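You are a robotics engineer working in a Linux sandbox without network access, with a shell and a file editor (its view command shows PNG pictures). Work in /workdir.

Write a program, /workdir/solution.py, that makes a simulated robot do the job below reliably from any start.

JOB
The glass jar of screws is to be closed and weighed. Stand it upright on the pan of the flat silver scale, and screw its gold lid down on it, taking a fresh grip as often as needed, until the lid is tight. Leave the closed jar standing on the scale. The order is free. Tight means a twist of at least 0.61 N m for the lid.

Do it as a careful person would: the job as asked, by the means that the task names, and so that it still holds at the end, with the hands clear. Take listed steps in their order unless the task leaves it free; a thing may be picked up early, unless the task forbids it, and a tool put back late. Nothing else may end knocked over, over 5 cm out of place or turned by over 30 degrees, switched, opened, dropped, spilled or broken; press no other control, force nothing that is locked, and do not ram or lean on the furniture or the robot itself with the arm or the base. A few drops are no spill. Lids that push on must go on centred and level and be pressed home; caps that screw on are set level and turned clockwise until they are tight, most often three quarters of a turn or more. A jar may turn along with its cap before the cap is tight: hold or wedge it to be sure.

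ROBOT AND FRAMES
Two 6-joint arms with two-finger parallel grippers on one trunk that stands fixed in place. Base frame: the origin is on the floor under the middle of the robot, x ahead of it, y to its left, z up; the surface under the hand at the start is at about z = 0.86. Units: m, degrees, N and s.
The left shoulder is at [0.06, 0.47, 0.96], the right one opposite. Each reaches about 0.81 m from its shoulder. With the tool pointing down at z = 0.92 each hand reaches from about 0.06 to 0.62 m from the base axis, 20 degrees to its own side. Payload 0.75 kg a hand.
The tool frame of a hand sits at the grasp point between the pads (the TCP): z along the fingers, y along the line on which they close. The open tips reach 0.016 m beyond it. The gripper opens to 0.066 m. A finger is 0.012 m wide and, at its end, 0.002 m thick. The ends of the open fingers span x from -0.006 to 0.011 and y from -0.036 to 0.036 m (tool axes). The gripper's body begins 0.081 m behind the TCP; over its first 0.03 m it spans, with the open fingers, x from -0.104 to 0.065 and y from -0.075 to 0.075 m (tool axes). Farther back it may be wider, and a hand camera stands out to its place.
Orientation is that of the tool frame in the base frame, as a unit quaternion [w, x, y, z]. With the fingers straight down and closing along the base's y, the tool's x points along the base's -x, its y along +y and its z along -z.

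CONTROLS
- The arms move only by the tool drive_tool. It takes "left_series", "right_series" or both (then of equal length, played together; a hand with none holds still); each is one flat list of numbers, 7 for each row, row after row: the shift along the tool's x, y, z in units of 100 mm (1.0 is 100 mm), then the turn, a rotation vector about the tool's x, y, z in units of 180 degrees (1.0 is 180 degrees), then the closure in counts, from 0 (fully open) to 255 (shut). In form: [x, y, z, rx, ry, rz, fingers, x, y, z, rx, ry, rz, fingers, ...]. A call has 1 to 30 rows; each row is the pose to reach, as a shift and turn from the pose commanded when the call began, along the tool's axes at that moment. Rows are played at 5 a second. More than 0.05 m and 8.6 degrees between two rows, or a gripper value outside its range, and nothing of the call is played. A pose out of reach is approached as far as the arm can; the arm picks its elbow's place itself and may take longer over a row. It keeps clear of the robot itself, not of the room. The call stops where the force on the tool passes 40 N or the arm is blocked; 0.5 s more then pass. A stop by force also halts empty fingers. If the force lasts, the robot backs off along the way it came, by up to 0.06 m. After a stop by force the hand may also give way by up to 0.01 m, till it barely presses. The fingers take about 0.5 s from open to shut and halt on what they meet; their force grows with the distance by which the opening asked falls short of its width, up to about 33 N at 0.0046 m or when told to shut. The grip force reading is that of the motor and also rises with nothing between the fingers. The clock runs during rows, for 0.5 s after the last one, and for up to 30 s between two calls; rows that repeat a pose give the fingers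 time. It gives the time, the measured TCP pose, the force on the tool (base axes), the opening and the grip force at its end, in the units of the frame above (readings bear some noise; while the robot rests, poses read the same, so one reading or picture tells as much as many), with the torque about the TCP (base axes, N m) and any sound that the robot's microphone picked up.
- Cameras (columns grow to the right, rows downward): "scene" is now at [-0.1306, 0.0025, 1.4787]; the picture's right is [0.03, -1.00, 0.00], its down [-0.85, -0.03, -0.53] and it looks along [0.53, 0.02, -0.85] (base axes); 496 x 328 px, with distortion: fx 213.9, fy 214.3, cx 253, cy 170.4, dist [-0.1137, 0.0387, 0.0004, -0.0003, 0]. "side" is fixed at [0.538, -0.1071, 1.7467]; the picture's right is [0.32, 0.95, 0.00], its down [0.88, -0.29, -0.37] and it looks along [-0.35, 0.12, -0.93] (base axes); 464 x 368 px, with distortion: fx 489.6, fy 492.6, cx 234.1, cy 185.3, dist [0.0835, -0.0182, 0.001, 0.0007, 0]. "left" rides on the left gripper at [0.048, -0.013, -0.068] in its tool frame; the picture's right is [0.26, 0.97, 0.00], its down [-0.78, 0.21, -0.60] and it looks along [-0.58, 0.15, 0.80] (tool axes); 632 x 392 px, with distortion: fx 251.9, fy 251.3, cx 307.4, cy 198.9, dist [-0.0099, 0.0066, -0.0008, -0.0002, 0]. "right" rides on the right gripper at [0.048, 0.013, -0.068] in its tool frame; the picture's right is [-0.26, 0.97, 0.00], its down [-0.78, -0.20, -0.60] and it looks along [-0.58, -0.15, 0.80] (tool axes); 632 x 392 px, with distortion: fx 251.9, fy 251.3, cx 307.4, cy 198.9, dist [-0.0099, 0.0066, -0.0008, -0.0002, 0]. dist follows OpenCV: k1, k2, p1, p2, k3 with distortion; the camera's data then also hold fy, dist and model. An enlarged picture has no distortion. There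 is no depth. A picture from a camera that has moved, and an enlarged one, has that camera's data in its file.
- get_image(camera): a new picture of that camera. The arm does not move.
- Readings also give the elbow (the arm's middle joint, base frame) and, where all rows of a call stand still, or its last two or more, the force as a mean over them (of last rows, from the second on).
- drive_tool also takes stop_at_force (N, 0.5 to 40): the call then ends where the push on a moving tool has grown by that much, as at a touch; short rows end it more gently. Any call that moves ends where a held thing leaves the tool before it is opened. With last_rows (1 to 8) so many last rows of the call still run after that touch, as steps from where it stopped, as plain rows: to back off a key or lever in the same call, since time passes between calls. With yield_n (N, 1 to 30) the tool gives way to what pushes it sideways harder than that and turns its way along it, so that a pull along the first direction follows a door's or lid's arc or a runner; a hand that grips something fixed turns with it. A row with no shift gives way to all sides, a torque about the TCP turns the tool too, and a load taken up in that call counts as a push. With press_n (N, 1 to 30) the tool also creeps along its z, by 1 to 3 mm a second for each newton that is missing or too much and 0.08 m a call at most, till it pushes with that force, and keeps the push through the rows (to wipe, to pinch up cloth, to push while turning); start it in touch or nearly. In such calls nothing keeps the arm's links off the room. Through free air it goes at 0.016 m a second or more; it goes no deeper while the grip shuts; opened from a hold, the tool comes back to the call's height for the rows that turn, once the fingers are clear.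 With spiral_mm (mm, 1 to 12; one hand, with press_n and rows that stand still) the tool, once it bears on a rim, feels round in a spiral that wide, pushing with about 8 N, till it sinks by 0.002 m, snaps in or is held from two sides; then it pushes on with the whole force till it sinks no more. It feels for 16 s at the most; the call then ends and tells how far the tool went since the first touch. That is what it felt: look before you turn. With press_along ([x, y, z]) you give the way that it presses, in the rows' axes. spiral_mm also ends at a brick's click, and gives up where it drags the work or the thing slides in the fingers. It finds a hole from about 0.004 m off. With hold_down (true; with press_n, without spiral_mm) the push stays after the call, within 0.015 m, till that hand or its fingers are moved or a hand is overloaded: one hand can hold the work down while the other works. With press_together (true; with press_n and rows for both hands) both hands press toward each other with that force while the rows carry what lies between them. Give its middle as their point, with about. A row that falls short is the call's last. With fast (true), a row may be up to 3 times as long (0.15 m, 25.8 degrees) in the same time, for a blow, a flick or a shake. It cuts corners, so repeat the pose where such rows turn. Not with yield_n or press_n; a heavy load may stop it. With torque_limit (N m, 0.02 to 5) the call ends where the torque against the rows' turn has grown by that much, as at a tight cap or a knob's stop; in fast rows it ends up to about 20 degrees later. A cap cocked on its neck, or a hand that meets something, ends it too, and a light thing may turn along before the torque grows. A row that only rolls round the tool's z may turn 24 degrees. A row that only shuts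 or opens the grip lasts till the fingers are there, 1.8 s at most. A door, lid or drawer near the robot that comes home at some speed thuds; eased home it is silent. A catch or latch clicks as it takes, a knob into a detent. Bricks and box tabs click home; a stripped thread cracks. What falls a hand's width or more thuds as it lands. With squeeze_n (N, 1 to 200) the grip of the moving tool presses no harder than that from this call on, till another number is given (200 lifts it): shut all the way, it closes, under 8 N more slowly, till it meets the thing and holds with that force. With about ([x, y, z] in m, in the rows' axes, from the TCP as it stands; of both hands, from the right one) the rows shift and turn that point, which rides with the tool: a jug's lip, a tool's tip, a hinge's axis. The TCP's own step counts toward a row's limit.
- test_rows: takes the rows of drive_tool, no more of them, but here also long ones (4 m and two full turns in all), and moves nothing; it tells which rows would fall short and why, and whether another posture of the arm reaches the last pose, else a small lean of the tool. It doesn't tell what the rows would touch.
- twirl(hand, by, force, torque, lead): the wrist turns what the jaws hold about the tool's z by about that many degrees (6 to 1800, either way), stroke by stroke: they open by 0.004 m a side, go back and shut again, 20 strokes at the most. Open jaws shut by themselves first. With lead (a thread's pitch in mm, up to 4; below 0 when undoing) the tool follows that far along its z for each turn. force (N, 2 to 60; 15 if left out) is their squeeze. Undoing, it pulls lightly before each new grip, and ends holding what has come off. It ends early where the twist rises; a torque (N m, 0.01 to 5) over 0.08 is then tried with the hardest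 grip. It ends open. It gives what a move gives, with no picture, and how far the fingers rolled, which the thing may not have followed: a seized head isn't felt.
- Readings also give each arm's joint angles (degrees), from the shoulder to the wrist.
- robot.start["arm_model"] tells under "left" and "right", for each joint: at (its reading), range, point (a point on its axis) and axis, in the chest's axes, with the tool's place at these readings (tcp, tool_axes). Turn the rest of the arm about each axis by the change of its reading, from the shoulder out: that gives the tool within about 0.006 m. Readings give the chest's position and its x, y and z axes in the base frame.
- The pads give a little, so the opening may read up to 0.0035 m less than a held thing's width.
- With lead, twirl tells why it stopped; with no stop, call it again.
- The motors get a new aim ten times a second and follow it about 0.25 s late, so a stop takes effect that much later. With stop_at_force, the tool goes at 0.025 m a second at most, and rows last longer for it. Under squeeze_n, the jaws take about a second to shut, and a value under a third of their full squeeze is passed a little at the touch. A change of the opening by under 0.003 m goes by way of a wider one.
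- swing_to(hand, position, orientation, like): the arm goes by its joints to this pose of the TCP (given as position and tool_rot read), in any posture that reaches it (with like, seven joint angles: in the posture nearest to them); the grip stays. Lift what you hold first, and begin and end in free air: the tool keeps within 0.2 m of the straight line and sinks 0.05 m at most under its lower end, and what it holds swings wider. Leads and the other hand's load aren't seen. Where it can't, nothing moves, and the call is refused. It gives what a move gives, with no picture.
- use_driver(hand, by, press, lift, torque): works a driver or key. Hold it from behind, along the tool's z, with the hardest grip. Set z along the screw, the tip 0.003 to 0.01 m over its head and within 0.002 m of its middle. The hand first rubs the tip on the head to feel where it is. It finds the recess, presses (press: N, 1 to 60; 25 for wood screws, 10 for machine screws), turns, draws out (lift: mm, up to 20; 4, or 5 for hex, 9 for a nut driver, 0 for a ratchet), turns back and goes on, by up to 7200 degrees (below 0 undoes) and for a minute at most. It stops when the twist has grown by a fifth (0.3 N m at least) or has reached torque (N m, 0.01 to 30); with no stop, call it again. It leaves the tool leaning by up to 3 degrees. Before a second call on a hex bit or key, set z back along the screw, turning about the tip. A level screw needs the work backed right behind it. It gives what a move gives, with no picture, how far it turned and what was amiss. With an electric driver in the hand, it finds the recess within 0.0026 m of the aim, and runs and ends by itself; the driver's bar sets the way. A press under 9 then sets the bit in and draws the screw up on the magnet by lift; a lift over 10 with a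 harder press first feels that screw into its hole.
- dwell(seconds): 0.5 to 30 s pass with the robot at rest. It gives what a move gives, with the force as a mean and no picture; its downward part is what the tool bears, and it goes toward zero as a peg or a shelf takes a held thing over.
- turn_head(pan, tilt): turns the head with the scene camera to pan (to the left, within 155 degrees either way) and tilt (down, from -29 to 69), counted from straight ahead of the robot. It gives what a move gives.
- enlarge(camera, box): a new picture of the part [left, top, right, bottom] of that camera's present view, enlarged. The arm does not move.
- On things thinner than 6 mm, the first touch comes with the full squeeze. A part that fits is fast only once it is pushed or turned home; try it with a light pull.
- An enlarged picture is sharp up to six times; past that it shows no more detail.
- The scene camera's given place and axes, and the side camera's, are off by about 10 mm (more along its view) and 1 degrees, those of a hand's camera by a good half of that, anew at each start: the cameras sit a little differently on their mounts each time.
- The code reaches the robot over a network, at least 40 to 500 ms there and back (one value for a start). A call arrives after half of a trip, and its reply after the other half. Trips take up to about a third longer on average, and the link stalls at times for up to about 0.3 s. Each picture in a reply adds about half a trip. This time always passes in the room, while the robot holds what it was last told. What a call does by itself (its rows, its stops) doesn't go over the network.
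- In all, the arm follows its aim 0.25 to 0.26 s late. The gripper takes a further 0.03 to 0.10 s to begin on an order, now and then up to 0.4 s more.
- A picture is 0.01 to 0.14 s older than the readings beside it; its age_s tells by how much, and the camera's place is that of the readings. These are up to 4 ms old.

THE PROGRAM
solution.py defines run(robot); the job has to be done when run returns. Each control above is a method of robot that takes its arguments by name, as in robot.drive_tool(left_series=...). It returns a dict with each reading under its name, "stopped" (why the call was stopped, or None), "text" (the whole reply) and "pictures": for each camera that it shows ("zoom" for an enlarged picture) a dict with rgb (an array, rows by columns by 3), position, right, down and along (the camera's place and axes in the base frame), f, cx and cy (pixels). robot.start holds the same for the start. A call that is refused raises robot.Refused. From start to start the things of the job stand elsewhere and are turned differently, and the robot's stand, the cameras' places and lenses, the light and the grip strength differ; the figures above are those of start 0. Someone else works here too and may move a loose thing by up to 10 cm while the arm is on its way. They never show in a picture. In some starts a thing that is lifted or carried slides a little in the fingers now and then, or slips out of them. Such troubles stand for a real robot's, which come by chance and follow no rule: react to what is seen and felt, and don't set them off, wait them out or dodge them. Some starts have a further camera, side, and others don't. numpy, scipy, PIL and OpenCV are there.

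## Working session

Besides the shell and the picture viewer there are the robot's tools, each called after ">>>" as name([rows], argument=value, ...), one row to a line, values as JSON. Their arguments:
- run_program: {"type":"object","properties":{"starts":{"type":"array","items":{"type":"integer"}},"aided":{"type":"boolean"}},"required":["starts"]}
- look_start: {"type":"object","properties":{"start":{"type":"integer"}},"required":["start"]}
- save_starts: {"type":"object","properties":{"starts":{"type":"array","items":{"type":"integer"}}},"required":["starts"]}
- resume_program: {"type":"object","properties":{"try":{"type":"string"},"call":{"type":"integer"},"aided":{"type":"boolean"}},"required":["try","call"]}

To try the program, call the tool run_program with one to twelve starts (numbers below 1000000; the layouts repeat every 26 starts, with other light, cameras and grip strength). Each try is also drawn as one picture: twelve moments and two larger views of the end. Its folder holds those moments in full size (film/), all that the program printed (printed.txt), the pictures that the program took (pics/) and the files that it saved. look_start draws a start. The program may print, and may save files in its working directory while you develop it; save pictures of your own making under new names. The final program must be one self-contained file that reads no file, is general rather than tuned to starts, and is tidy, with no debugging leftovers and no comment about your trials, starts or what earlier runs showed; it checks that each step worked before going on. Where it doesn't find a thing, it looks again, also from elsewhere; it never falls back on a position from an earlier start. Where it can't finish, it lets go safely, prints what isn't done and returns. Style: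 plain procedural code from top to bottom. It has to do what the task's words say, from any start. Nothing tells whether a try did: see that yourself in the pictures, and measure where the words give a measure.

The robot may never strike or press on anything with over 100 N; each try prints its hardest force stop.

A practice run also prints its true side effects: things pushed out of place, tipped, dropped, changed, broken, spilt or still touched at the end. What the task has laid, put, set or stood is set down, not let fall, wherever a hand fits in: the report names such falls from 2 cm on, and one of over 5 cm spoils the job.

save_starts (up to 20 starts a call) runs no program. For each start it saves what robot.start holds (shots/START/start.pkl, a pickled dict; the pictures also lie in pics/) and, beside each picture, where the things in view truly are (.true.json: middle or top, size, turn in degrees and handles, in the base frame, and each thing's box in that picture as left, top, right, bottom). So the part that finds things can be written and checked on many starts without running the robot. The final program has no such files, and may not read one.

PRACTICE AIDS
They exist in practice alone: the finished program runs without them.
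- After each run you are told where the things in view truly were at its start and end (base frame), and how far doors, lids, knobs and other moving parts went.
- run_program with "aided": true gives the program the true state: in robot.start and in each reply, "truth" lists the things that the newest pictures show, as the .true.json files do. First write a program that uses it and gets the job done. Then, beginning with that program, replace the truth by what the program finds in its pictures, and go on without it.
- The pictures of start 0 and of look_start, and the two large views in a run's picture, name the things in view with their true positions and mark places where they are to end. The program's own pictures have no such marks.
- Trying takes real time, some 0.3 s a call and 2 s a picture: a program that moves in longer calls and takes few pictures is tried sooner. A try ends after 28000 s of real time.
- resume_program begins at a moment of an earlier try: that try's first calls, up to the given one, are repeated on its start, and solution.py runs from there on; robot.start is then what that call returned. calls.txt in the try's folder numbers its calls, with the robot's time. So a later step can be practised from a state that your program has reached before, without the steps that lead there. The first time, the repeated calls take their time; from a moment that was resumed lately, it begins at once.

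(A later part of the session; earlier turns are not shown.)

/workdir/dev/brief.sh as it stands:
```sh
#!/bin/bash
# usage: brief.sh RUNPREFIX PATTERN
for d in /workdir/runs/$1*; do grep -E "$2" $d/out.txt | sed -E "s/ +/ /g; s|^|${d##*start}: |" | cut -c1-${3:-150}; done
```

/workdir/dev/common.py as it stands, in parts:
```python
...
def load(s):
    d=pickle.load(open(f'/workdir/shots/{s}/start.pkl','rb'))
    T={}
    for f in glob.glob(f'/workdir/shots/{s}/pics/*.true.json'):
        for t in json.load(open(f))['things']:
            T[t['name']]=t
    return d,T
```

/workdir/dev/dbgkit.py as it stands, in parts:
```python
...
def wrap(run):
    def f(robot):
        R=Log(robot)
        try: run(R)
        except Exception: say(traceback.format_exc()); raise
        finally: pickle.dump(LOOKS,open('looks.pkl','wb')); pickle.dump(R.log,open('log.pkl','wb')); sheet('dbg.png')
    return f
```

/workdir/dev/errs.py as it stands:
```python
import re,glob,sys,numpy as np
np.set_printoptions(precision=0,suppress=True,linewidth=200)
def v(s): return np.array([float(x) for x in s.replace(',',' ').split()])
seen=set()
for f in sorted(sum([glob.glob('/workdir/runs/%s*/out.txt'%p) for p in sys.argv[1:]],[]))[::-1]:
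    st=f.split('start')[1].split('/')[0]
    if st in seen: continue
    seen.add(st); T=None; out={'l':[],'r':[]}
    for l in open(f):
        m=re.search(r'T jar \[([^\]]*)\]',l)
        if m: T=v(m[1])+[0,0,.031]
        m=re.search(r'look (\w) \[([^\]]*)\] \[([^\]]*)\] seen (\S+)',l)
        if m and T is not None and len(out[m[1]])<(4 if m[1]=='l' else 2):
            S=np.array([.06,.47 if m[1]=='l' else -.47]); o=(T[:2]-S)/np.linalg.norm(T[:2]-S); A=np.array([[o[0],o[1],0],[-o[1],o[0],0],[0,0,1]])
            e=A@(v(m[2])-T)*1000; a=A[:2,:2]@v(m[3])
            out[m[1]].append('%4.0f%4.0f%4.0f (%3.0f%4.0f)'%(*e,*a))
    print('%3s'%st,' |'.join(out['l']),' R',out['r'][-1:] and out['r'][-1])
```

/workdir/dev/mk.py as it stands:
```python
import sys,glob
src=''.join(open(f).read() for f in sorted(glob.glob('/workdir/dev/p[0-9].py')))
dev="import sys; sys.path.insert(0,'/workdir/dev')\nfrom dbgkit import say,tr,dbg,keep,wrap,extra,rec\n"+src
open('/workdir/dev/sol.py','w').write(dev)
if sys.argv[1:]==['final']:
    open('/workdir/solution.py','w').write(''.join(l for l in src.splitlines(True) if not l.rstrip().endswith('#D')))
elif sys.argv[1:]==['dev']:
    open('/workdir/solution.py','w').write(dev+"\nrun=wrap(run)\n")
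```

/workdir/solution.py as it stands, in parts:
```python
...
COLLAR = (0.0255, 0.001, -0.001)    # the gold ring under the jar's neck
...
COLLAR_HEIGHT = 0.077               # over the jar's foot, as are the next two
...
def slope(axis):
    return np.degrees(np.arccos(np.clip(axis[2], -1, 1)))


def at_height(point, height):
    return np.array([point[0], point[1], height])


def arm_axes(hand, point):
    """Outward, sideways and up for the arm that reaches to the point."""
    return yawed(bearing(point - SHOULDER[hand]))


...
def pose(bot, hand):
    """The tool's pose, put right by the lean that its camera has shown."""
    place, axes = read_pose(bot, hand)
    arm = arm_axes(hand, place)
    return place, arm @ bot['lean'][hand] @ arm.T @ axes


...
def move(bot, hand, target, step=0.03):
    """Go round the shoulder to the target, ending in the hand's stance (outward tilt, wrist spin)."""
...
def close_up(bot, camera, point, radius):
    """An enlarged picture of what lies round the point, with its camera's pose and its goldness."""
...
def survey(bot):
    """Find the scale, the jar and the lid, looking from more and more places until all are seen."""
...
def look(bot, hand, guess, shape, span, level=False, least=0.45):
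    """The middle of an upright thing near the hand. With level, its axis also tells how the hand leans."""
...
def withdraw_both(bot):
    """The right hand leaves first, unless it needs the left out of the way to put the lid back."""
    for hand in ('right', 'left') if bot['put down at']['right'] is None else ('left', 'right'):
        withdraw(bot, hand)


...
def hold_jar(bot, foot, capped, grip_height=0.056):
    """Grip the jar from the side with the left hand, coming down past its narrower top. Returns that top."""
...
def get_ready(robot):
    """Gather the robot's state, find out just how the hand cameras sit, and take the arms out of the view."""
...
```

>>> run_program(starts=[13,39,43,4], aided=true)

```text
start 13: the program ran to its end; ended at 528 s after 334 calls; force stops 0; side effects: none; picture: runs/019_start13/film.png
truly, at the start (base frame, m): screw jar middle [0.425, -0.046, 0.906], turned -157.0 degrees; kitchen scale pan top [0.418, 0.1, 0.878], turned -90.0 degrees; kitchen scale tare button middle [0.314, 0.045, 0.879], slid to -0.0 (shut 0.0, open 0.002); lid middle [0.3, -0.07, 0.867], turned -90.0 degrees; kitchen scale middle [0.4, 0.1, 0.869], turned -90.0 degrees; test card middle [0.31, 0.275, 0.86], turned 0.0 degrees; label roll middle [0.6, 0.0, 0.886], turned -90.0 degrees; rubber stamp middle [0.6, 0.26, 0.899], turned -80.0 degrees; relay socket middle [0.618, -0.355, 0.869], turned -89.0 degrees; relay socket middle [0.637, -0.361, 0.885], turned -50.0 degrees; short rail clamp middle [0.595, -0.403, 0.866], turned -81.0 degrees
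truly, at the end (base frame, m): screw jar middle [0.425, 0.106, 0.924], turned -158.0 degrees; kitchen scale pan top [0.418, 0.1, 0.878], turned -90.0 degrees; microfibre cloth middle [0.412, 0.498, 0.863], its own corners [[0.287, 0.626, 0.863], [0.282, 0.382, 0.864], [0.529, 0.376, 0.863], [0.533, 0.619, 0.864]], 100% lying open; test card middle [0.31, 0.275, 0.86], turned 0.0 degrees; rubber stamp middle [0.6, 0.26, 0.899], turned -80.0 degrees; lid middle [0.425, 0.106, 0.967], turned 10.0 degrees; dryer heat dial middle [0.731, 0.4, 0.986], turned to -50.0 degrees (shut -50.0, open 50.0); ink pad middle [0.685, 0.27, 0.866], turned -90.0 degrees; kitchen scale middle [0.4, 0.1, 0.869], turned -90.0 degrees; dryer heat switch middle [0.726, 0.4, 0.915], turned to -25.0 degrees (shut -25.0, open 25.0); dryer door middle [0.729, 0.548, 0.988], turned to 0.0 degrees (shut 0.0, open 110.0); printer power switch middle [0.707, 0.124, 0.945], turned to -25.0 degrees (shut -25.0, open 25.0); kitchen scale tare button middle [0.314, 0.045, 0.879], slid to -0.0 (shut 0.0, open 0.002); long rail clamp middle [0.593, -0.43, 0.866], turned -90.0 degrees; short rail clamp middle [0.595, -0.403, 0.866], turned -81.0 degrees; grey terminal block with a red wire middle [0.594, -0.499, 0.864], turned -90.0 degrees
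truly, parts that move: kitchen scale tare button slides from 0 (shut) to 2 (open) mm: -0 at the start, -0 to -0 on the way, -0 at the end; dryer heat switch turns from -25 (shut) to 25 (open) degrees: -25 at the start, -25 to -25 on the way, -25 at the end; dryer door turns from 0 (shut) to 110 (open) degrees: 0 at the start, 0 to 0 on the way, 0 at the end; printer power switch turns from -25 (shut) to 25 (open) degrees: -25 at the start, -25 to -25 on the way, -25 at the end; dryer heat dial turns from -50 (shut) to 50 (open) degrees: -50 at the start, -50 to -50 on the way, -50 at the end; print key slides from 0 (shut) to 4 (open) mm: -0 at the start, -0 to -0 on the way, -0 at the end; printer lid turns from 0 (shut) to 105 (open) degrees: -0 at the start, -0 to -0 on the way, -0 at the end
Trouble: the jar has left the hand
Trouble: the left arm stopped: stopped in row 1 (left hand): the held thing left the tool; the commanded pose is now the measured one
Trouble: the jar has slipped in the fingers
The closed jar stands on the scale.

start 39: the program ran to its end; ended at 367 s after 243 calls; force stops 0; side effects: none; picture: runs/019_start39/film.png
truly, at the start (base frame, m): screw jar middle [0.425, -0.046, 0.906], turned -157.0 degrees; kitchen scale pan top [0.418, 0.1, 0.878], turned -90.0 degrees; kitchen scale tare button middle [0.314, 0.045, 0.879], slid to -0.0 (shut 0.0, open 0.002); lid middle [0.3, -0.07, 0.867], turned -90.0 degrees; kitchen scale middle [0.4, 0.1, 0.869], turned -90.0 degrees; test card middle [0.31, 0.275, 0.86], turned 0.0 degrees; label roll middle [0.6, 0.0, 0.886], turned -90.0 degrees; rubber stamp middle [0.6, 0.26, 0.899], turned -80.0 degrees
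truly, at the end (base frame, m): screw jar middle [0.414, 0.119, 0.924], turned -143.0 degrees; kitchen scale pan top [0.418, 0.1, 0.878], turned -90.0 degrees; microfibre cloth middle [0.412, 0.498, 0.863], its own corners [[0.287, 0.626, 0.863], [0.282, 0.382, 0.864], [0.529, 0.376, 0.863], [0.533, 0.619, 0.864]], 100% lying open; test card middle [0.31, 0.275, 0.86], turned 0.0 degrees; rubber stamp middle [0.6, 0.26, 0.899], turned -80.0 degrees; lid middle [0.414, 0.119, 0.967], turned 34.0 degrees; dryer heat dial middle [0.731, 0.4, 0.986], turned to -50.0 degrees (shut -50.0, open 50.0); ink pad middle [0.685, 0.27, 0.866], turned -90.0 degrees; kitchen scale middle [0.4, 0.1, 0.869], turned -90.0 degrees; dryer heat switch middle [0.726, 0.4, 0.915], turned to -25.0 degrees (shut -25.0, open 25.0); dryer door middle [0.73, 0.547, 0.988], turned to 0.0 degrees (shut 0.0, open 110.0); printer power switch middle [0.707, 0.124, 0.945], turned to -25.0 degrees (shut -25.0, open 25.0); kitchen scale tare button middle [0.314, 0.045, 0.879], slid to -0.0 (shut 0.0, open 0.002); long rail clamp middle [0.593, -0.43, 0.866], turned -90.0 degrees; short rail clamp middle [0.595, -0.403, 0.866], turned -81.0 degrees; grey terminal block with a red wire middle [0.594, -0.499, 0.864], turned -90.0 degrees
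truly, parts that move: kitchen scale tare button slides from 0 (shut) to 2 (open) mm: -0 at the start, -0 to -0 on the way, -0 at the end; dryer heat switch turns from -25 (shut) to 25 (open) degrees: -25 at the start, -25 to -25 on the way, -25 at the end; dryer door turns from 0 (shut) to 110 (open) degrees: 0 at the start, 0 to 0 on the way, 0 at the end; printer power switch turns from -25 (shut) to 25 (open) degrees: -25 at the start, -25 to -25 on the way, -25 at the end; dryer heat dial turns from -50 (shut) to 50 (open) degrees: -50 at the start, -50 to -50 on the way, -50 at the end; print key slides from 0 (shut) to 4 (open) mm: -0 at the start, -0 to -0 on the way, -0 at the end; grey push button cap slides from 0 (shut) to 5 (open) mm: -0 at the start, -0 to -0 on the way, -0 at the end; printer lid turns from 0 (shut) to 105 (open) degrees: -0 at the start, -0 to -0 on the way, -0 at the end
The closed jar stands on the scale.

start 43: the program ran to its end; ended at 358 s after 248 calls; force stops 0; side effects: none; picture: runs/019_start43/film.png
truly, at the start (base frame, m): screw jar middle [0.485, -0.031, 0.906], turned -140.0 degrees; kitchen scale pan top [0.418, 0.15, 0.878], turned -90.0 degrees; kitchen scale tare button middle [0.314, 0.095, 0.879], slid to -0.0 (shut 0.0, open 0.002); lid middle [0.3, -0.02, 0.867], turned -90.0 degrees; kitchen scale middle [0.4, 0.15, 0.869], turned -90.0 degrees; test card middle [0.31, 0.325, 0.86], turned 0.0 degrees; label roll middle [0.6, 0.05, 0.886], turned -90.0 degrees; rubber stamp middle [0.6, 0.31, 0.899], turned -80.0 degrees
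truly, at the end (base frame, m): screw jar middle [0.418, 0.151, 0.924], turned -124.0 degrees; kitchen scale pan top [0.418, 0.15, 0.878], turned -90.0 degrees; lid middle [0.418, 0.151, 0.967], turned -19.0 degrees; test card middle [0.31, 0.325, 0.86], turned 0.0 degrees; rubber stamp middle [0.6, 0.31, 0.899], turned -80.0 degrees; kitchen scale middle [0.4, 0.15, 0.869], turned -90.0 degrees; microfibre cloth middle [0.412, 0.548, 0.863], its own corners [[0.287, 0.676, 0.863], [0.282, 0.432, 0.864], [0.529, 0.426, 0.863], [0.533, 0.669, 0.864]], 100% lying open; ink pad middle [0.685, 0.32, 0.866], turned -90.0 degrees; kitchen scale tare button middle [0.314, 0.095, 0.879], slid to -0.0 (shut 0.0, open 0.002); printer power switch middle [0.707, 0.174, 0.945], turned to -25.0 degrees (shut -25.0, open 25.0); dryer heat dial middle [0.731, 0.45, 0.986], turned to -50.0 degrees (shut -50.0, open 50.0); dryer heat switch middle [0.726, 0.45, 0.915], turned to -25.0 degrees (shut -25.0, open 25.0); label roll middle [0.6, 0.05, 0.886], turned -90.0 degrees; print key middle [0.712, 0.11, 0.935], slid to -0.0 (shut 0.0, open 0.004); long rail clamp middle [0.593, -0.38, 0.866], turned -90.0 degrees; grey terminal block with a red wire middle [0.594, -0.449, 0.864], turned -90.0 degrees
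truly, parts that move: kitchen scale tare button slides from 0 (shut) to 2 (open) mm: -0 at the start, -0 to -0 on the way, -0 at the end; printer power switch turns from -25 (shut) to 25 (open) degrees: -25 at the start, -25 to -25 on the way, -25 at the end; dryer heat dial turns from -50 (shut) to 50 (open) degrees: -50 at the start, -50 to -50 on the way, -50 at the end; dryer heat switch turns from -25 (shut) to 25 (open) degrees: -25 at the start, -25 to -25 on the way, -25 at the end; print key slides from 0 (shut) to 4 (open) mm: -0 at the start, -0 to -0 on the way, -0 at the end; dryer door turns from 0 (shut) to 110 (open) degrees: 0 at the start, 0 to 0 on the way, 0 at the end; printer lid turns from 0 (shut) to 105 (open) degrees: -0 at the start, -0 to -0 on the way, -0 at the end
The closed jar stands on the scale.

start 4: the program ran to its end; ended at 389 s after 226 calls; force stops 0; side effects: none; picture: runs/019_start4/film.png
truly, at the start (base frame, m): screw jar middle [0.344, -0.19, 0.906], turned 108.0 degrees; kitchen scale pan top [0.418, 0.15, 0.878], turned -90.0 degrees; kitchen scale tare button middle [0.314, 0.095, 0.879], slid to -0.0 (shut 0.0, open 0.002); lid middle [0.3, -0.02, 0.867], turned -90.0 degrees; kitchen scale middle [0.4, 0.15, 0.869], turned -90.0 degrees; short rail clamp middle [0.595, -0.353, 0.866], turned -81.0 degrees; test card middle [0.31, 0.325, 0.86], turned 0.0 degrees; long rail clamp middle [0.593, -0.38, 0.866], turned -90.0 degrees; label roll middle [0.6, 0.05, 0.886], turned -90.0 degrees; relay socket middle [0.618, -0.305, 0.869], turned -89.0 degrees; relay socket middle [0.637, -0.311, 0.885], turned -50.0 degrees; relay socket middle [0.632, -0.373, 0.885], turned -70.0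 degrees; relay socket middle [0.644, -0.389, 0.899], turned 117.0 degrees; relay socket middle [0.63, -0.369, 0.869], turned -67.0 degrees; relay socket middle [0.667, -0.313, 0.897], turned -106.0 degrees; grey terminal block with a red wire middle [0.594, -0.449, 0.864], turned -90.0 degrees
truly, at the end (base frame, m): screw jar middle [0.432, 0.15, 0.924], turned 134.0 degrees; kitchen scale pan top [0.418, 0.15, 0.878], turned -90.0 degrees; lid middle [0.432, 0.15, 0.967], turned 22.0 degrees; rubber stamp middle [0.6, 0.31, 0.899], turned -80.0 degrees; test card middle [0.31, 0.325, 0.86], turned 0.0 degrees; kitchen scale middle [0.4, 0.15, 0.869], turned -90.0 degrees; microfibre cloth middle [0.412, 0.548, 0.863], its own corners [[0.287, 0.676, 0.863], [0.282, 0.432, 0.864], [0.529, 0.426, 0.863], [0.533, 0.669, 0.864]], 100% lying open; ink pad middle [0.685, 0.32, 0.866], turned -90.0 degrees; dryer heat dial middle [0.731, 0.45, 0.986], turned to -50.0 degrees (shut -50.0, open 50.0); kitchen scale tare button middle [0.314, 0.095, 0.879], slid to -0.0 (shut 0.0, open 0.002); printer power switch middle [0.707, 0.174, 0.945], turned to -25.0 degrees (shut -25.0, open 25.0); label roll middle [0.6, 0.05, 0.886], turned -90.0 degrees; print key middle [0.712, 0.11, 0.935], slid to -0.0 (shut 0.0, open 0.004); dryer door middle [0.729, 0.598, 0.988], turned to 0.0 degrees (shut 0.0, open 110.0); long rail clamp middle [0.593, -0.38, 0.866], turned -90.0 degrees; grey terminal block with a red wire middle [0.594, -0.449, 0.864], turned -90.0 degrees
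truly, parts that move: kitchen scale tare button slides from 0 (shut) to 2 (open) mm: -0 at the start, -0 to -0 on the way, -0 at the end; dryer heat dial turns from -50 (shut) to 50 (open) degrees: -50 at the start, -50 to -50 on the way, -50 at the end; printer power switch turns from -25 (shut) to 25 (open) degrees: -25 at the start, -25 to -25 on the way, -25 at the end; print key slides from 0 (shut) to 4 (open) mm: -0 at the start, -0 to -0 on the way, -0 at the end; dryer door turns from 0 (shut) to 110 (open) degrees: 0 at the start, 0 to 0 on the way, 0 at the end; printer lid turns from 0 (shut) to 105 (open) degrees: -0 at the start, -0 to -0 on the way, -0 at the end; grey push button cap slides from 0 (shut) to 5 (open) mm: -0 at the start, -0 to -0 on the way, -0 at the end; dryer heat switch turns from -25 (shut) to 25 (open) degrees: -25 at the start, -25 to -25 on the way, -25 at the end
The closed jar stands on the scale.
```

```bash
cd /workdir/dev && python3 errs.py 019; ./brief.sh 019_start13 'look l|TROUBLE|stroke|tighten|fingers|T jar|carry|over collar' 170 | head -120
```

```text
 43    5   4  10 ( -1   5) |   3   2   9 ( -1   5) |   4   5  10 ( -1  -0) |   3   4   9 (  0   0)  R    4   8   3 ( -1  -5)
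  4    6 -23  -0 (  0  -2) |   5 -23  -0 (  0  -2) |  12 -27   3 ( -1  -0) |   8 -24   2 ( -0  -0)  R    1  -2  -1 (  0   0)
 39    8 -27  -7 (  0 -11) |   8 -32  -3 ( -0 -10) |  12 -41   0 ( -1   0) |   9 -38  -1 ( -0   0)  R   -1  -1   1 (  2  -2)
 13    8 -32  -7 (  0 -11) |   8 -31  -3 ( -0 -10) |  12 -40   1 ( -1  -0) |   9 -37  -1 ( -0  -0)  R   -1  -1   1 (  2  -2)
13: 14 12s T jar [0.425, -0.046, 0.906] y-157.0 t0 z[0.86, 0.953] lid [0.3, -0.07, 0.867] y-90.0 t0 z[0.86, 0.875]
13: 32 48s fingers right 255 0.0439 33.1 
13: 32 48s T jar [0.425, -0.047, 0.907] y-157.0 t0 z[0.86, 0.953] lid [0.3, -0.07, 0.867] y-90.0 t0 z[0.86, 0.875]
13: 43 69s fingers right 0 0.0659 0.0 
13: 58 80s T jar [0.417, -0.151, 0.906] y-163.0 t0 z[0.86, 0.953] lid [0.3, -0.07, 0.867] y-90.0 t0 z[0.86, 0.875]
13: 74 110s fingers right 255 0.0497 32.4 
13: 74 110s T jar [0.417, -0.151, 0.906] y-163.0 t0 z[0.86, 0.953] lid [0.3, -0.07, 0.868] y-90.0 t1 z[0.86, 0.875]
13: 80 127s look l [ 0.3936 -0.1737 0.9298] [-9.1 -5.7] seen 1.00 rel [ 45.8 -121.3 -75.9]
13: 82 130s look l [ 0.394 -0.1736 0.9337] [-9.1 -5.1] seen 1.00 rel [ 32.1 -57.1 -39.1]
13: 84 135s look l [ 0.3882 -0.1816 0.9379] [-0.7 1.2] seen 0.92 rel [ 26.4 -57.4 -5.7]
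13: 86 137s look l [ 0.3896 -0.1774 0.9359] [-0.3 0.1] seen 0.93 rel [ 19.2 -30.9 -11.3]
13: 89 142s look l [ 0.391 -0.1761 0.936 ] [-0.5 -0.3] seen 0.91 rel [ 8.2 -14.1 -11.1]
13: 92 146s look l [ 0.3932 -0.1736 0.936 ] [-0.1 0.1] seen 0.92 rel [ -0.4 6.3 -12.6]
13: 94 148s look l [ 0.392 -0.1735 0.9364] [-0. 0.5] seen 0.80 rel [-3.1 3.5 0. ]
13: 96 152s fingers left 255 0.0554 33.1 
13: 96 152s T jar [0.417, -0.151, 0.907] y-164.0 t0 z[0.86, 0.953] lid [0.508, -0.256, 1.01] y-112.0 t1 z[1.002, 1.018]
13: 115 183s T jar [0.416, -0.151, 0.907] y-164.0 t1 z[0.86, 0.954] lid [0.415, -0.152, 0.952] y-96.0 t1 z[0.944, 0.96]
13: 115 183s over collar [ 0. 0.5 15. ] [ 0.2 0.5 15.3]
13: 118 191s stroke 146.2 M 0.15 -0.23 0.0554 0.0486 [ 0.4181 -0.1542 0.9621] 
13: 118 191s T jar [0.418, -0.15, 0.907] y-164.0 t0 z[0.86, 0.953] lid [0.418, -0.15, 0.951] y172.0 t0 z[0.943, 0.959]
13: 121 196s fingers right 0 0.0655 0.1 
13: 128 210s fingers right 255 0.0497 32.9 
13: 129 213s stroke 146.4 M 0.09 -0.16 0.0554 0.0497 [ 0.4199 -0.1535 0.9617] 
13: 129 213s T jar [0.42, -0.149, 0.907] y-163.0 t1 z[0.86, 0.954] lid [0.421, -0.149, 0.95] y81.0 t1 z[0.942, 0.958]
13: 132 218s fingers right 0 0.0655 0.0 
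13: 137 228s fingers right 255 0.0491 32.8 
13: 138 232s stroke 120.6 M -0.36 0.27 0.0553 0.049 [ 0.4226 -0.1526 0.9619] stopped in row 12 (right hand): the torque grew by the amount asked; the command
13: 139 233s tighten 121.1 M 0.5 -0.44 0.0553 0.049 
13: 140 235s tighten 124.5 M 0.63 -0.64 0.0553 0.0491 
13: 141 236s tighten 128.0 M 0.85 -0.79 0.0553 0.0491 
13: 142 237s tighten 132.4 M 0.68 -0.57 0.0551 0.049 
13: 143 239s tighten 136.4 M 0.72 -0.62 0.0545 0.049 
13: 144 240s tighten 139.1 M 1.02 -0.88 0.0544 0.049 
13: 144 240s T jar [0.42, -0.145, 0.907] y-171.0 t1 z[0.86, 0.954] lid [0.42, -0.146, 0.95] y-3.0 t1 z[0.941, 0.958]
13: 147 245s fingers right 0 0.0661 0.0 
13: 154 263s fingers left 0 0.0661 0.0 
13: 167 276s T jar [0.419, -0.145, 0.906] y-171.0 t0 z[0.86, 0.953] lid [0.419, -0.145, 0.949] y-3.0 t0 z[0.942, 0.957]
13: 170 288s look l [ 0.3814 -0.1738 0.944 ] [ 1.1 -1.7] seen 0.89 rel [ 32.7 -129.3 -62.2]
13: 172 291s look l [ 0.3878 -0.1704 0.9453] [ 1. -0.1] seen 0.97 rel [ 35.8 -55.4 -28.8]
13: 174 296s look l [ 0.3857 -0.1705 0.9473] [ 0.4 -0.2] seen 0.86 rel [ 24.3 -51.9 5.3]
13: 176 298s look l [ 0.3888 -0.1684 0.947 ] [-0. -0.5] seen 0.86 rel [ 19.6 -32.8 2.9]
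13: 178 300s look l [ 0.3922 -0.1694 0.948 ] [-0.5 -0.2] seen 0.86 rel [ 13.1 -15.5 0.1]
13: 180 302s look l [ 0.3943 -0.1652 0.9468] [-0.1 0.3] seen 0.84 rel [ 0.5 7.9 -0.4]
13: 182 304s look l [ 0.3928 -0.1671 0.9482] [-0.4 0.8] seen 0.86 rel [-3.3 1.4 13.3]
13: 188 316s fingers left 255 0.0558 33.0 
13: 188 316s T jar [0.419, -0.145, 0.906] y-171.0 t0 z[0.86, 0.953] lid [0.419, -0.145, 0.949] y-3.0 t0 z[0.942, 0.957]
13: 193 322s look l [ 0.3912 -0.1677 0.9509] [-0.9 -0.2] seen 0.62 rel [-1.6 2.3 34.2]
13: 193 322s carry [-1.7 -0.4 2.7] 0.0558
13: 195 325s look l [ 0.3925 -0.1672 0.9627] [-0.8 1.3] seen 0.61 rel [-1.3 2.9 34.5]
13: 195 325s carry [-0.4 0.1 14.4] 0.0558
13: 197 327s look l [ 0.3932 -0.1481 0.9817] [-0.5 1.2] seen 0.60 rel [-1.4 3.1 34.2]
13: 197 327s carry [-1. 0.6 33.5] 0.0558
13: 198 330s TROUBLE the jar has left the hand
13: 198 330s T jar [0.435, -0.127, 0.911] y-174.0 t22 z[0.853, 0.969] lid [0.443, -0.141, 0.951] y-5.0 t22 z[0.931, 0.971]
13: 199 331s TROUBLE the left arm stopped: stopped in row 1 (left hand): the held thing left the tool; the commanded pose is now the measured one
13: 199 331s T jar [0.432, -0.131, 0.911] y-174.0 t24 z[0.854, 0.969] lid [0.438, -0.147, 0.95] y-5.0 t24 z[0.93, 0.971]
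13: 205 346s fingers left 0 0.0657 0.0 
13: 214 347s T jar [0.425, -0.112, 0.906] y-175.0 t0 z[0.86, 0.953] lid [0.425, -0.112, 0.949] y-7.0 t0 z[0.942, 0.957]
13: 217 359s look l [ 0.389 -0.1429 0.9445] [ 1.8 -0.7] seen 0.90 rel [ 38.8 -127.3 -61.7]
13: 219 362s look l [ 0.3947 -0.1393 0.9458] [ 1.5 -0.4] seen 0.88 rel [ 34.1 -54.9 -28.6]
13: 221 366s look l [ 0.3927 -0.139 0.9482] [-0.3 -0.5] seen 0.88 rel [ 26.3 -51.2 5.9]
13: 223 368s look l [ 0.3955 -0.1374 0.9478] [-0.2 0. ] seen 0.86 rel [ 21.7 -32.2 0.7]
13: 225 371s look l [ 0.398 -0.1365 0.9478] [-0.1 -0.2] seen 0.88 rel [ 12.4 -13. -0.4]
13: 227 373s look l [ 0.4004 -0.1345 0.9474] [-0.3 0.4] seen 0.90 rel [-0.2 5.1 0.4]
13: 230 377s look l [ 0.3996 -0.1353 0.9482] [-0.3 0.4] seen 0.89 rel [-3.3 2.8 13.5]
13: 234 385s fingers left 255 0.0558 33.0 
13: 234 385s T jar [0.426, -0.112, 0.907] y-175.0 t1 z[0.861, 0.954] lid [0.426, -0.112, 0.95] y-7.0 t1 z[0.942, 0.958]
13: 239 392s look l [ 0.3989 -0.1338 0.9482] [-0.8 -0.4] seen 0.73 rel [ -3.3 6. -10.8]
13: 241 395s look l [ 0.399 -0.1346 0.9506] [-1.1 -0. ] seen 0.73 rel [ -3. 5.7 -10.6]
13: 241 395s carry [-0.7 0.8 2.4] 0.0461
13: 241 395s TROUBLE the jar has slipped in the fingers
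13: 241 395s T jar [0.425, -0.112, 0.91] y-174.0 t1 z[0.863, 0.957] lid [0.424, -0.113, 0.952] y-6.0 t1 z[0.944, 0.96]
13: 249 410s fingers left 0 0.0661 0.0 
13: 262 422s T jar [0.424, -0.113, 0.906] y-174.0 t0 z[0.86, 0.953] lid [0.424, -0.113, 0.949] y-6.0 t0 z[0.942, 0.957]
13: 265 434s look l [ 0.3885 -0.1435 0.9449] [ 1.5 -0.8] seen 0.90 rel [ 37.6 -127.4 -59.2]
13: 267 437s look l [ 0.3952 -0.1403 0.9461] [ 1.1 -0.5] seen 0.88 rel [ 36. -53.7 -29.3]
13: 269 442s look l [ 0.3924 -0.1396 0.9482] [-0.1 -0.2] seen 0.87 rel [ 26.9 -50.9 5.2]
13: 271 444s look l [ 0.3946 -0.138 0.948 ] [-0.3 -0. ] seen 0.86 rel [ 21.2 -32.4 1.7]
13: 273 446s look l [ 0.3973 -0.1367 0.9477] [-0.2 0. ] seen 0.90 rel [ 10.4 -14.3 -0.1]
13: 275 448s look l [ 0.3999 -0.1351 0.9473] [-0.3 0.3] seen 0.88 rel [1.2 5.2 0.4]
13: 278 453s look l [ 0.3987 -0.1356 0.9473] [-0.3 0.6] seen 0.96 rel [-3.1 2.9 14.1]
13: 281 459s fingers left 255 0.056 33.0 
13: 281 459s T jar [0.424, -0.114, 0.907] y-175.0 t0 z[0.86, 0.953] lid [0.424, -0.113, 0.949] y-6.0 t0 z[0.942, 0.957]
13: 286 466s look l [ 0.398 -0.1372 0.9679] [-0.1 0.8] seen 0.63 rel [-1.2 2.9 34. ]
13: 286 466s carry [-0.7 -1.5 20.5] 0.056
13: 288 468s look l [ 0.3966 -0.1366 0.9816] [-1. 1.8] seen 0.59 rel [-2. 3.6 33.8]
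13: 288 468s carry [-2.1 -0.9 34.2] 0.056
13: 290 471s look l [ 0.3988 -0.1192 0.9825] [-0.5 1.7] seen 0.60 rel [-1.6 3.6 33.9]
13: 290 471s carry [-0.4 -0. 35.1] 0.056
13: 292 473s look l [ 0.4 -0.1024 0.9814] [-0.8 1.6] seen 0.61 rel [-1.9 3.5 33.8]
13: 292 473s carry [ 0.3 0.4 34. ] 0.056
13: 294 476s look l [ 0.3994 -0.0866 0.9818] [-1. 1.9] seen 0.63 rel [-1.6 3.4 34. ]
13: 294 476s carry [-0.8 -0.4 34.4] 0.056
13: 296 478s look l [ 0.4011 -0.0683 0.9814] [-1.3 1.4] seen 0.66 rel [-2.5 5. 33.3]
13: 296 478s carry [ 0.5 1.4 34. ] 0.0554
13: 298 480s look l [ 0.4007 -0.0536 0.9817] [-2.1 2.3] seen 0.63 rel [-2.4 5.1 33.4]
13: 298 480s carry [-0.3 -0.4 34.4] 0.0554
13: 300 483s look l [ 0.4014 -0.0362 0.9821] [-1.5 1.6] seen 0.63 rel [-2.6 4.7 33.4]
13: 300 483s carry [-0.1 0.5 34.8] 0.0554
13: 302 485s look l [ 0.4012 -0.0181 0.9819] [-1.6 2.2] seen 0.62 rel [-2.6 4.9 33.5]
13: 302 485s carry [-0.3 -0.5 34.5] 0.0554
13: 304 488s look l [0.4028 0.0024 0.9814] [-0.9 1.7] seen 0.59 rel [-2.4 4.7 33.5]
13: 304 488s carry [ 1.3 0.8 16.1] 0.0554
13: 306 490s look l [0.4013 0.0201 0.9825] [0.3 1.8] seen 0.61 rel [-2.1 4.7 33.6]
13: 306 490s carry [-0.2 -0.7 17.2] 0.0554
13: 308 492s look l [0.402 0.0405 0.9809] [-1.4 1.7] seen 0.62 rel [-2.6 4.4 33.8]
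13: 308 492s carry [ 0.5 0.5 15.5] 0.0554
13: 310 495s look l [0.4006 0.0594 0.9836] [-0.9 1.9] seen 0.61 rel [-2.8 4.8 33.4]
13: 310 495s carry [-0.9 0.2 18.2] 0.0554
13: 312 497s look l [0.4018 0.0769 0.9805] [-1. 1.6] seen 0.62 rel [-2.8 4.3 33.6]
13: 312 497s carry [ 0.4 -1.4 15.1] 0.0554
13: 321 513s fingers left 0 0.0661 0.0 
13: 334 524s T jar [0.425, 0.106, 0.924] y-158.0 t0 z[0.878, 0.971] lid [0.425, 0.106, 0.967] y10.0 t0 z[0.96, 0.975]
```

```bash
cd /workdir/dev && cat > slips.py <<'E'
import pickle,glob,sys,numpy as np,re
np.set_printoptions(precision=3,suppress=True,linewidth=200)
from scipy.spatial.transform import Rotation as R
for d in sorted(sum([glob.glob('/workdir/runs/%s*'%p) for p in sys.argv[1:]],[])):
    try: idx=[int(l.split()[0]) for l in open(d+'/out.txt') if 'TROUBLE' in l and re.search('left the|slipped',l)]
    except: continue
    if not idx: continue
    L=pickle.load(open(d+'/log.pkl','rb')); prev=-9
    for i in idx:
        if i-prev<4: continue
        prev=i; print(d[14:],i)
        for j in range(i-4,i+3):
            n,k,r=L[j]; T={t['name']:t for t in r.get('truth',[]) or []}
            h='left' if 'left_series' in k else 'right' if 'right_series' in k else None
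            if h: H=h
            if 'clock' in r and 'screw jar' in T and h:
                p=np.array(r[H+'_position']); J=T['screw jar']
                print('   ',j,H[0],'t%.1f'%r['clock'],'w',r[H+'_gripper_width'],'F',r[H+'_grasp_force'],'tcp',p,'jar',J['centre'],'tilt',J['tilt'],'S' if r['stopped'] else '')
E
python3 slips.py 016 017 018 019
```

```text
016_start13 325
    321 l t553.9 w 0.058 F 32.9 tcp [ 0.406 -0.167  0.913] jar [0.434, -0.147, 0.906] tilt 0 
    323 l t556.7 w 0.058 F 33.2 tcp [ 0.407 -0.165  0.934] jar [0.432, -0.146, 0.927] tilt 2 
    325 l t559.5 w 0.0 F 25.4 tcp [ 0.406 -0.166  0.955] jar [0.48, -0.206, 0.892] tilt 90 
    326 l t560.5 w 0.0 F 24.7 tcp [ 0.406 -0.166  0.956] jar [0.483, -0.205, 0.89] tilt 90 S
017_start9 26
    23 r t29.8 w 0.044 F 33.7 tcp [ 0.416 -0.214  0.955] jar [0.412, -0.213, 0.907] tilt 0 
    24 r t31.8 w 0.044 F 33.4 tcp [ 0.415 -0.215  0.965] jar [0.41, -0.214, 0.917] tilt 1 
    25 r t33.5 w 0.044 F 32.7 tcp [ 0.417 -0.214  0.972] jar [0.413, -0.213, 0.924] tilt 0 
    26 r t35.2 w 0.0 F 25.4 tcp [ 0.417 -0.211  0.977] jar [0.414, -0.215, 0.906] tilt 0 S
    28 r t39.8 w 0.0 F 25.8 tcp [ 0.416 -0.211  1.   ] jar [0.414, -0.215, 0.906] tilt 0 
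018_start13 28
    25 r t34.6 w 0.0661 F 0.0 tcp [ 0.426 -0.048  0.959] jar [0.425, -0.046, 0.906] tilt 0 
    26 r t36.3 w 0.0439 F 33.3 tcp [ 0.427 -0.049  0.959] jar [0.425, -0.046, 0.907] tilt 0 
    27 r t38.6 w 0.0439 F 33.0 tcp [ 0.426 -0.05   0.974] jar [0.424, -0.048, 0.922] tilt 1 
    28 r t42.3 w 0.0 F 24.9 tcp [ 0.42  -0.151  0.977] jar [0.422, -0.115, 0.906] tilt 0 S
    30 r t46.8 w 0.0 F 24.9 tcp [ 0.42  -0.151  1.   ] jar [0.422, -0.115, 0.906] tilt 0 
018_start35 200
    197 l t315.5 w 0.0493 F 33.1 tcp [ 0.343 -0.126  0.94 ] jar [0.341, -0.13, 0.908] tilt 4 
    201 l t320.3 w 0.0493 F 32.6 tcp [ 0.344 -0.125  0.94 ] jar [0.342, -0.129, 0.908] tilt 3 
    202 l t322.6 w 0.0493 F 33.0 tcp [ 0.345 -0.127  0.94 ] jar [0.343, -0.13, 0.908] tilt 3 
018_start43 308
    305 l t485.3 w 0.049 F 32.0 tcp [ 0.404 -0.073  0.965] jar [0.404, -0.079, 0.907] tilt 0 
    309 l t489.9 w 0.049 F 31.8 tcp [ 0.403 -0.073  0.966] jar [0.404, -0.079, 0.907] tilt 1 
    310 l t492.2 w 0.049 F 32.3 tcp [ 0.406 -0.072  0.965] jar [0.406, -0.078, 0.907] tilt 0 
019_start13 198
    194 l t324.8 w 0.0558 F 33.0 tcp [ 0.394 -0.17   0.928] jar [0.418, -0.145, 0.921] tilt 0 
    196 l t327.4 w 0.0558 F 33.1 tcp [ 0.395 -0.151  0.948] jar [0.419, -0.125, 0.94] tilt 0 
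    198 l t330.0 w 0.0313 F 0.0 tcp [ 0.398 -0.133  0.961] jar [0.435, -0.127, 0.911] tilt 22 
    199 l t330.9 w 0.0 F 24.3 tcp [ 0.398 -0.133  0.961] jar [0.432, -0.131, 0.911] tilt 24 S
019_start13 241
    238 l t391.8 w 0.0461 F 31.4 tcp [ 0.402 -0.14   0.959] jar [0.425, -0.112, 0.907] tilt 1 
    242 l t397.2 w 0.0461 F 32.0 tcp [ 0.4   -0.141  0.96 ] jar [0.421, -0.113, 0.909] tilt 1 
    243 l t399.6 w 0.0461 F 32.4 tcp [ 0.402 -0.141  0.961] jar [0.424, -0.113, 0.909] tilt 0 
```

```bash
cd /workdir/dev && python3 mk.py dev && cat >> ../solution.py <<'E'

def exp(robot):
    bot=get_ready(robot); withdraw_both(bot); scene=survey(bot)
    global set_fingers
    sf=set_fingers
    set_fingers=lambda *a: 0.056
    top=hold_jar(bot,scene['jar'],False)
    set_fingers=sf
    p0=pose(bot,'left')[0]
    for k in range(9):
        z=pose(bot,'left')[0][2]
        move(bot,'left',at_height(p0,z-0.004),0.002)
        F=bot['reply']['left_force']
        top=look(bot,'left',top,COLLAR,0.008,least=0.2)
        print(k,'over foot %.4f'%(pose(bot,'left')[0][2]-top[2]+COLLAR_HEIGHT),'read',pose(bot,'left')[0][2],'tilt %.1f'%slope(-pose(bot,'left')[1][:,2]),F)
        if z-pose(bot,'left')[0][2]<0.001 and k>3 and abs(F[2])>12: break
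    close_up(bot,'scene',pose(bot,'left')[0]-0.05*arm_axes('left',p0)[:,0],0.12)
run=wrap(exp)
E
```

```text
(no output)
```

>>> run_program(starts=[29], aided=true)

```text
start 29: the program ran to its end; ended at 60 s after 47 calls; force stops 0; side effects: none; picture: runs/020_start29/film.png
truly, at the start (base frame, m): screw jar middle [0.289, -0.159, 0.906], turned 68.0 degrees; kitchen scale pan top [0.418, 0.15, 0.878], turned -90.0 degrees; kitchen scale tare button middle [0.314, 0.095, 0.879], slid to -0.0 (shut 0.0, open 0.002); lid middle [0.3, -0.02, 0.867], turned -90.0 degrees; kitchen scale middle [0.4, 0.15, 0.869], turned -90.0 degrees; label roll middle [0.6, 0.05, 0.886], turned -90.0 degrees; test card middle [0.31, 0.325, 0.86], turned 0.0 degrees; short rail clamp middle [0.595, -0.353, 0.866], turned -81.0 degrees; relay socket middle [0.618, -0.305, 0.869], turned -89.0 degrees; long rail clamp middle [0.593, -0.38, 0.866], turned -90.0 degrees; relay socket middle [0.637, -0.311, 0.885], turned -50.0 degrees; relay socket middle [0.632, -0.373, 0.885], turned -70.0 degrees; relay socket middle [0.667, -0.313, 0.897], turned -106.0 degrees; relay socket middle [0.63, -0.369, 0.869], turned -67.0 degrees; relay socket middle [0.644, -0.389, 0.899], turned 117.0 degrees
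truly, at the end (base frame, m): screw jar middle [0.289, -0.159, 0.906], turned 68.0 degrees; kitchen scale pan top [0.418, 0.15, 0.878], turned -90.0 degrees; lid middle [0.3, -0.02, 0.867], turned -90.0 degrees; kitchen scale tare button middle [0.314, 0.095, 0.879], slid to -0.0 (shut 0.0, open 0.002); kitchen scale middle [0.4, 0.15, 0.869], turned -90.0 degrees; relay socket middle [0.618, -0.305, 0.869], turned -89.0 degrees; short rail clamp middle [0.595, -0.353, 0.866], turned -81.0 degrees; long rail clamp middle [0.593, -0.38, 0.866], turned -90.0 degrees; label roll middle [0.6, 0.05, 0.886], turned -90.0 degrees; relay socket middle [0.637, -0.311, 0.885], turned -50.0 degrees; grey terminal block with a red wire middle [0.594, -0.449, 0.864], turned -90.0 degrees; two-pole barrier strip middle [0.621, -0.505, 0.87], turned -94.0 degrees; relay socket middle [0.63, -0.369, 0.869], turned -67.0 degrees; relay socket middle [0.632, -0.373, 0.885], turned -70.0 degrees; relay socket middle [0.644, -0.389, 0.899], turned 117.0 degrees; relay socket middle [0.668, -0.304, 0.869], turned -89.0 degrees
truly, parts that move: kitchen scale tare button slides from 0 (shut) to 2 (open) mm: -0 at the start, -0 to -0 on the way, -0 at the end; printer power switch turns from -25 (shut) to 25 (open) degrees: -25 at the start, -25 to -25 on the way, -25 at the end; dryer heat dial turns from -50 (shut) to 50 (open) degrees: -50 at the start, -50 to -50 on the way, -50 at the end; print key slides from 0 (shut) to 4 (open) mm: -0 at the start, -0 to -0 on the way, -0 at the end
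0 over foot 0.0506 read 0.9087 tilt 75.1 [-5.8, 15.7, 4.4]
1 over foot 0.0451 read 0.9032 tilt 74.9 [-6.6, 14.2, 6.1]
2 over foot 0.0424 read 0.9007 tilt 75.5 [3.5, -6.3, 6.4]
3 over foot 0.0417 read 0.9 tilt 75.3 [-1.5, 0.6, 5.4]
4 over foot 0.0424 read 0.9005 tilt 75.4 [-6.0, 20.8, 9.1]
5 over foot 0.0426 read 0.9007 tilt 75.5 [1.2, -3.3, 12.2]
```

```bash
cd /workdir/dev && cat > clear.py <<'E'
import re,glob,sys,numpy as np
def v(s): return np.array([float(x) for x in s.replace(',',' ').split()])
for f in sorted(sum([glob.glob('/workdir/runs/%s*/all.txt'%p) for p in sys.argv[1:]],[])):
    Ls=open(f).read().split('\n'); E=[]; S=[]; C=[]
    for p,a,b in zip(Ls,Ls[1:],Ls[2:]):
        m=re.search(r'carry \[([^\]]*)\]',a); t=re.search(r'T jar .*? t(\d+) z\[([^\]]*)\]',b)
        if m and t:
            e=v(m[1])[2]; z=(v(t[2])[0]-0.86)*1000
            d=z-e; on=d>9; E.append(d-18*on); S.append(float(re.search(r'seen (\S+)',p)[1]))
            if on: C.append(z-18)
    if E: print(f.split('/')[3],'true-est %.0f..%.0f'%(min(E),max(E)),'seen %.2f..%.2f'%(min(S),max(S)),'clear over scale',C and round(min(C)),len(E))
E
python3 clear.py 015 016 017 018 019
```

```text
015_start11 true-est -3..-1 seen 0.77..0.90 clear over scale 13 13
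015_start12 true-est -2..-1 seen 0.56..0.63 clear over scale 14 13
015_start14 true-est -4..-0 seen 0.80..0.86 clear over scale 13 16
015_start17 true-est -4..-0 seen 0.51..0.76 clear over scale 14 14
015_start18 true-est -9..-1 seen 0.46..0.86 clear over scale 14 14
015_start19 true-est -2..3 seen 0.50..0.59 clear over scale 19 13
015_start20 true-est -1..1 seen 0.49..0.64 clear over scale 17 14
015_start22 true-est -1..1 seen 0.61..0.70 clear over scale 16 12
015_start23 true-est -2..-0 seen 0.49..0.64 clear over scale 14 13
015_start25 true-est -1..1 seen 0.82..0.92 clear over scale 16 14
015_start8 true-est -3..0 seen 0.50..0.63 clear over scale 13 15
016_start13 true-est -2..-2 seen 0.72..0.72 clear over scale [] 1
016_start18 true-est -3..-1 seen 0.77..0.86 clear over scale 13 9
016_start21 true-est -1..0 seen 0.78..0.94 clear over scale 15 10
016_start4 true-est -1..0 seen 0.77..0.82 clear over scale 16 12
016_start7 true-est -3..-1 seen 0.79..0.89 clear over scale 14 9
016_start9 true-est -2..0 seen 0.60..0.76 clear over scale [] 5
017_start13 true-est -11..-0 seen 0.54..0.63 clear over scale [] 4
017_start17 true-est -2..-0 seen 0.46..0.54 clear over scale 15 16
017_start6 true-est -2..2 seen 0.47..0.53 clear over scale 14 17
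017_start9 true-est -18..0 seen 0.39..0.87 clear over scale 11 19
018_start29 true-est -3..-1 seen 0.63..0.70 clear over scale 12 20
018_start35 true-est -5..-2 seen 0.36..0.69 clear over scale 11 20
018_start43 true-est -2..-0 seen 0.51..0.74 clear over scale 15 19
018_start44 true-est -5..-1 seen 0.76..0.83 clear over scale 11 16
019_start13 true-est -3..1 seen 0.59..0.73 clear over scale 12 18
019_start39 true-est -4..1 seen 0.51..0.57 clear over scale 13 16
019_start4 true-est -2..-1 seen 0.69..0.79 clear over scale 13 19
019_start43 true-est -3..-1 seen 0.53..0.58 clear over scale 13 16
```

```bash
cd /workdir/dev && cat > torq.py <<'E'
import re,glob,sys
for f in sorted(sum([glob.glob('/workdir/runs/%s*/out.txt'%p) for p in sys.argv[1:]],[])):
    s=''
    for l in open(f):
        m=re.search(r'(stroke|tighten) (\S+) M (\S+) (\S+)',l)
        if m: s+=(' |%s%s '%(m[3],'!' if 'stopped' in l else '') if m[1]=='stroke' else ' %d/%d'%(round(float(m[3])*100),round(-float(m[4])*100)))
    if s: print(f.split('/')[3].replace('_start',':'),s)
E
python3 torq.py 015 016 017 018 019
```

```text
015:11  |0.04  |0.11  |-0.35!  43/35 59/51 72/58 64/49 93/73
015:12  |0.08  |0.1  |-0.5!  37/25 41/30 60/47 75/54 72/54 68/52 87/64 93/78
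015:14  |0.14  |0.08  |-0.47!  42/32 61/44 73/64 64/49 79/63 81/73 96/77
015:17  |0.15  |0.11  |0.08  |-0.52!  37/28 77/65 86/68
015:18  |0.05  |0.14  |-0.53!  47/39 65/55 80/62 66/49 94/80
015:19  |-0.02  |0.1  |0.21  |-0.68!  31/20 72/52 89/72 99/77
015:20  |0.15  |0.2  |-0.32!  45/33 54/44 74/54 89/66 105/79
015:22  |0.01  |0.07  |0.04!  47/38 64/58 65/53 50/40 88/68 90/74
015:23  |0.05  |0.1  |-0.56!  28/20 63/51 68/56 79/63 86/70 96/75
015:25  |0.09  |0.11  |-0.62!  30/22 73/61 80/70
015:8  |0.1  |0.14  |-0.61!  27/20 73/52 81/66
016:13  |0.04  |0.06  |0.08  |-0.55!  40/36 63/57 76/68 86/78 99/82
016:18  |0.08  |0.1  |-0.59!  35/35 44/35 57/44 70/60 75/62 98/77
016:21  |0.15  |0.06  |-0.44!  36/26 41/29 58/48 79/58
016:4  |0.11  |0.09  |-0.52!  37/30 66/55 69/62 89/75 92/81
016:7  |0.07  |0.07  |-0.27!  44/34 55/47 62/54 73/66 69/59 75/66 84/69 74/61 90/80
016:9  |0.08  |0.08  |-0.49!  55/42 62/47 74/60 76/60 85/71 96/84
017:13  |0.12  |0.1  |-0.58!  47/37 64/53 77/65 91/72
017:17  |0.12  |0.11  |0.18  |0.06  |-0.36!  45/38 66/57 84/66
017:6  |0.12  |0.13  |0.11  |-0.54!  41/32 37/29 61/47 76/59 89/73 82/66 72/59 93/82
017:9  |0.1  |0.1  |-0.01!  49/41 59/48 45/33 70/61 82/70 91/70
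018:29  |0.12  |0.09  |-0.36!  52/35 72/56 84/66 82/62 95/73
018:35  |0.15  |0.12  |-0.64!  28/20 83/63 93/73
018:43  |0.03  |0.08  |-0.46!  39/27 65/55 71/65 84/71
018:44  |0.07  |0.13  |-0.65!  27/19 65/54 83/68 102/84
019:13  |0.15  |0.09  |-0.36!  50/44 63/64 85/79 68/57 72/62 102/88
019:39  |0.12  |0.0  |-0.62!  31/25 67/60 86/77 97/83
019:4  |0.05  |0.05  |-0.77!  15/2 51/38 73/62 98/71
019:43  |0.16  |0.14  |-0.56!  36/27 71/55 74/65 91/77
```

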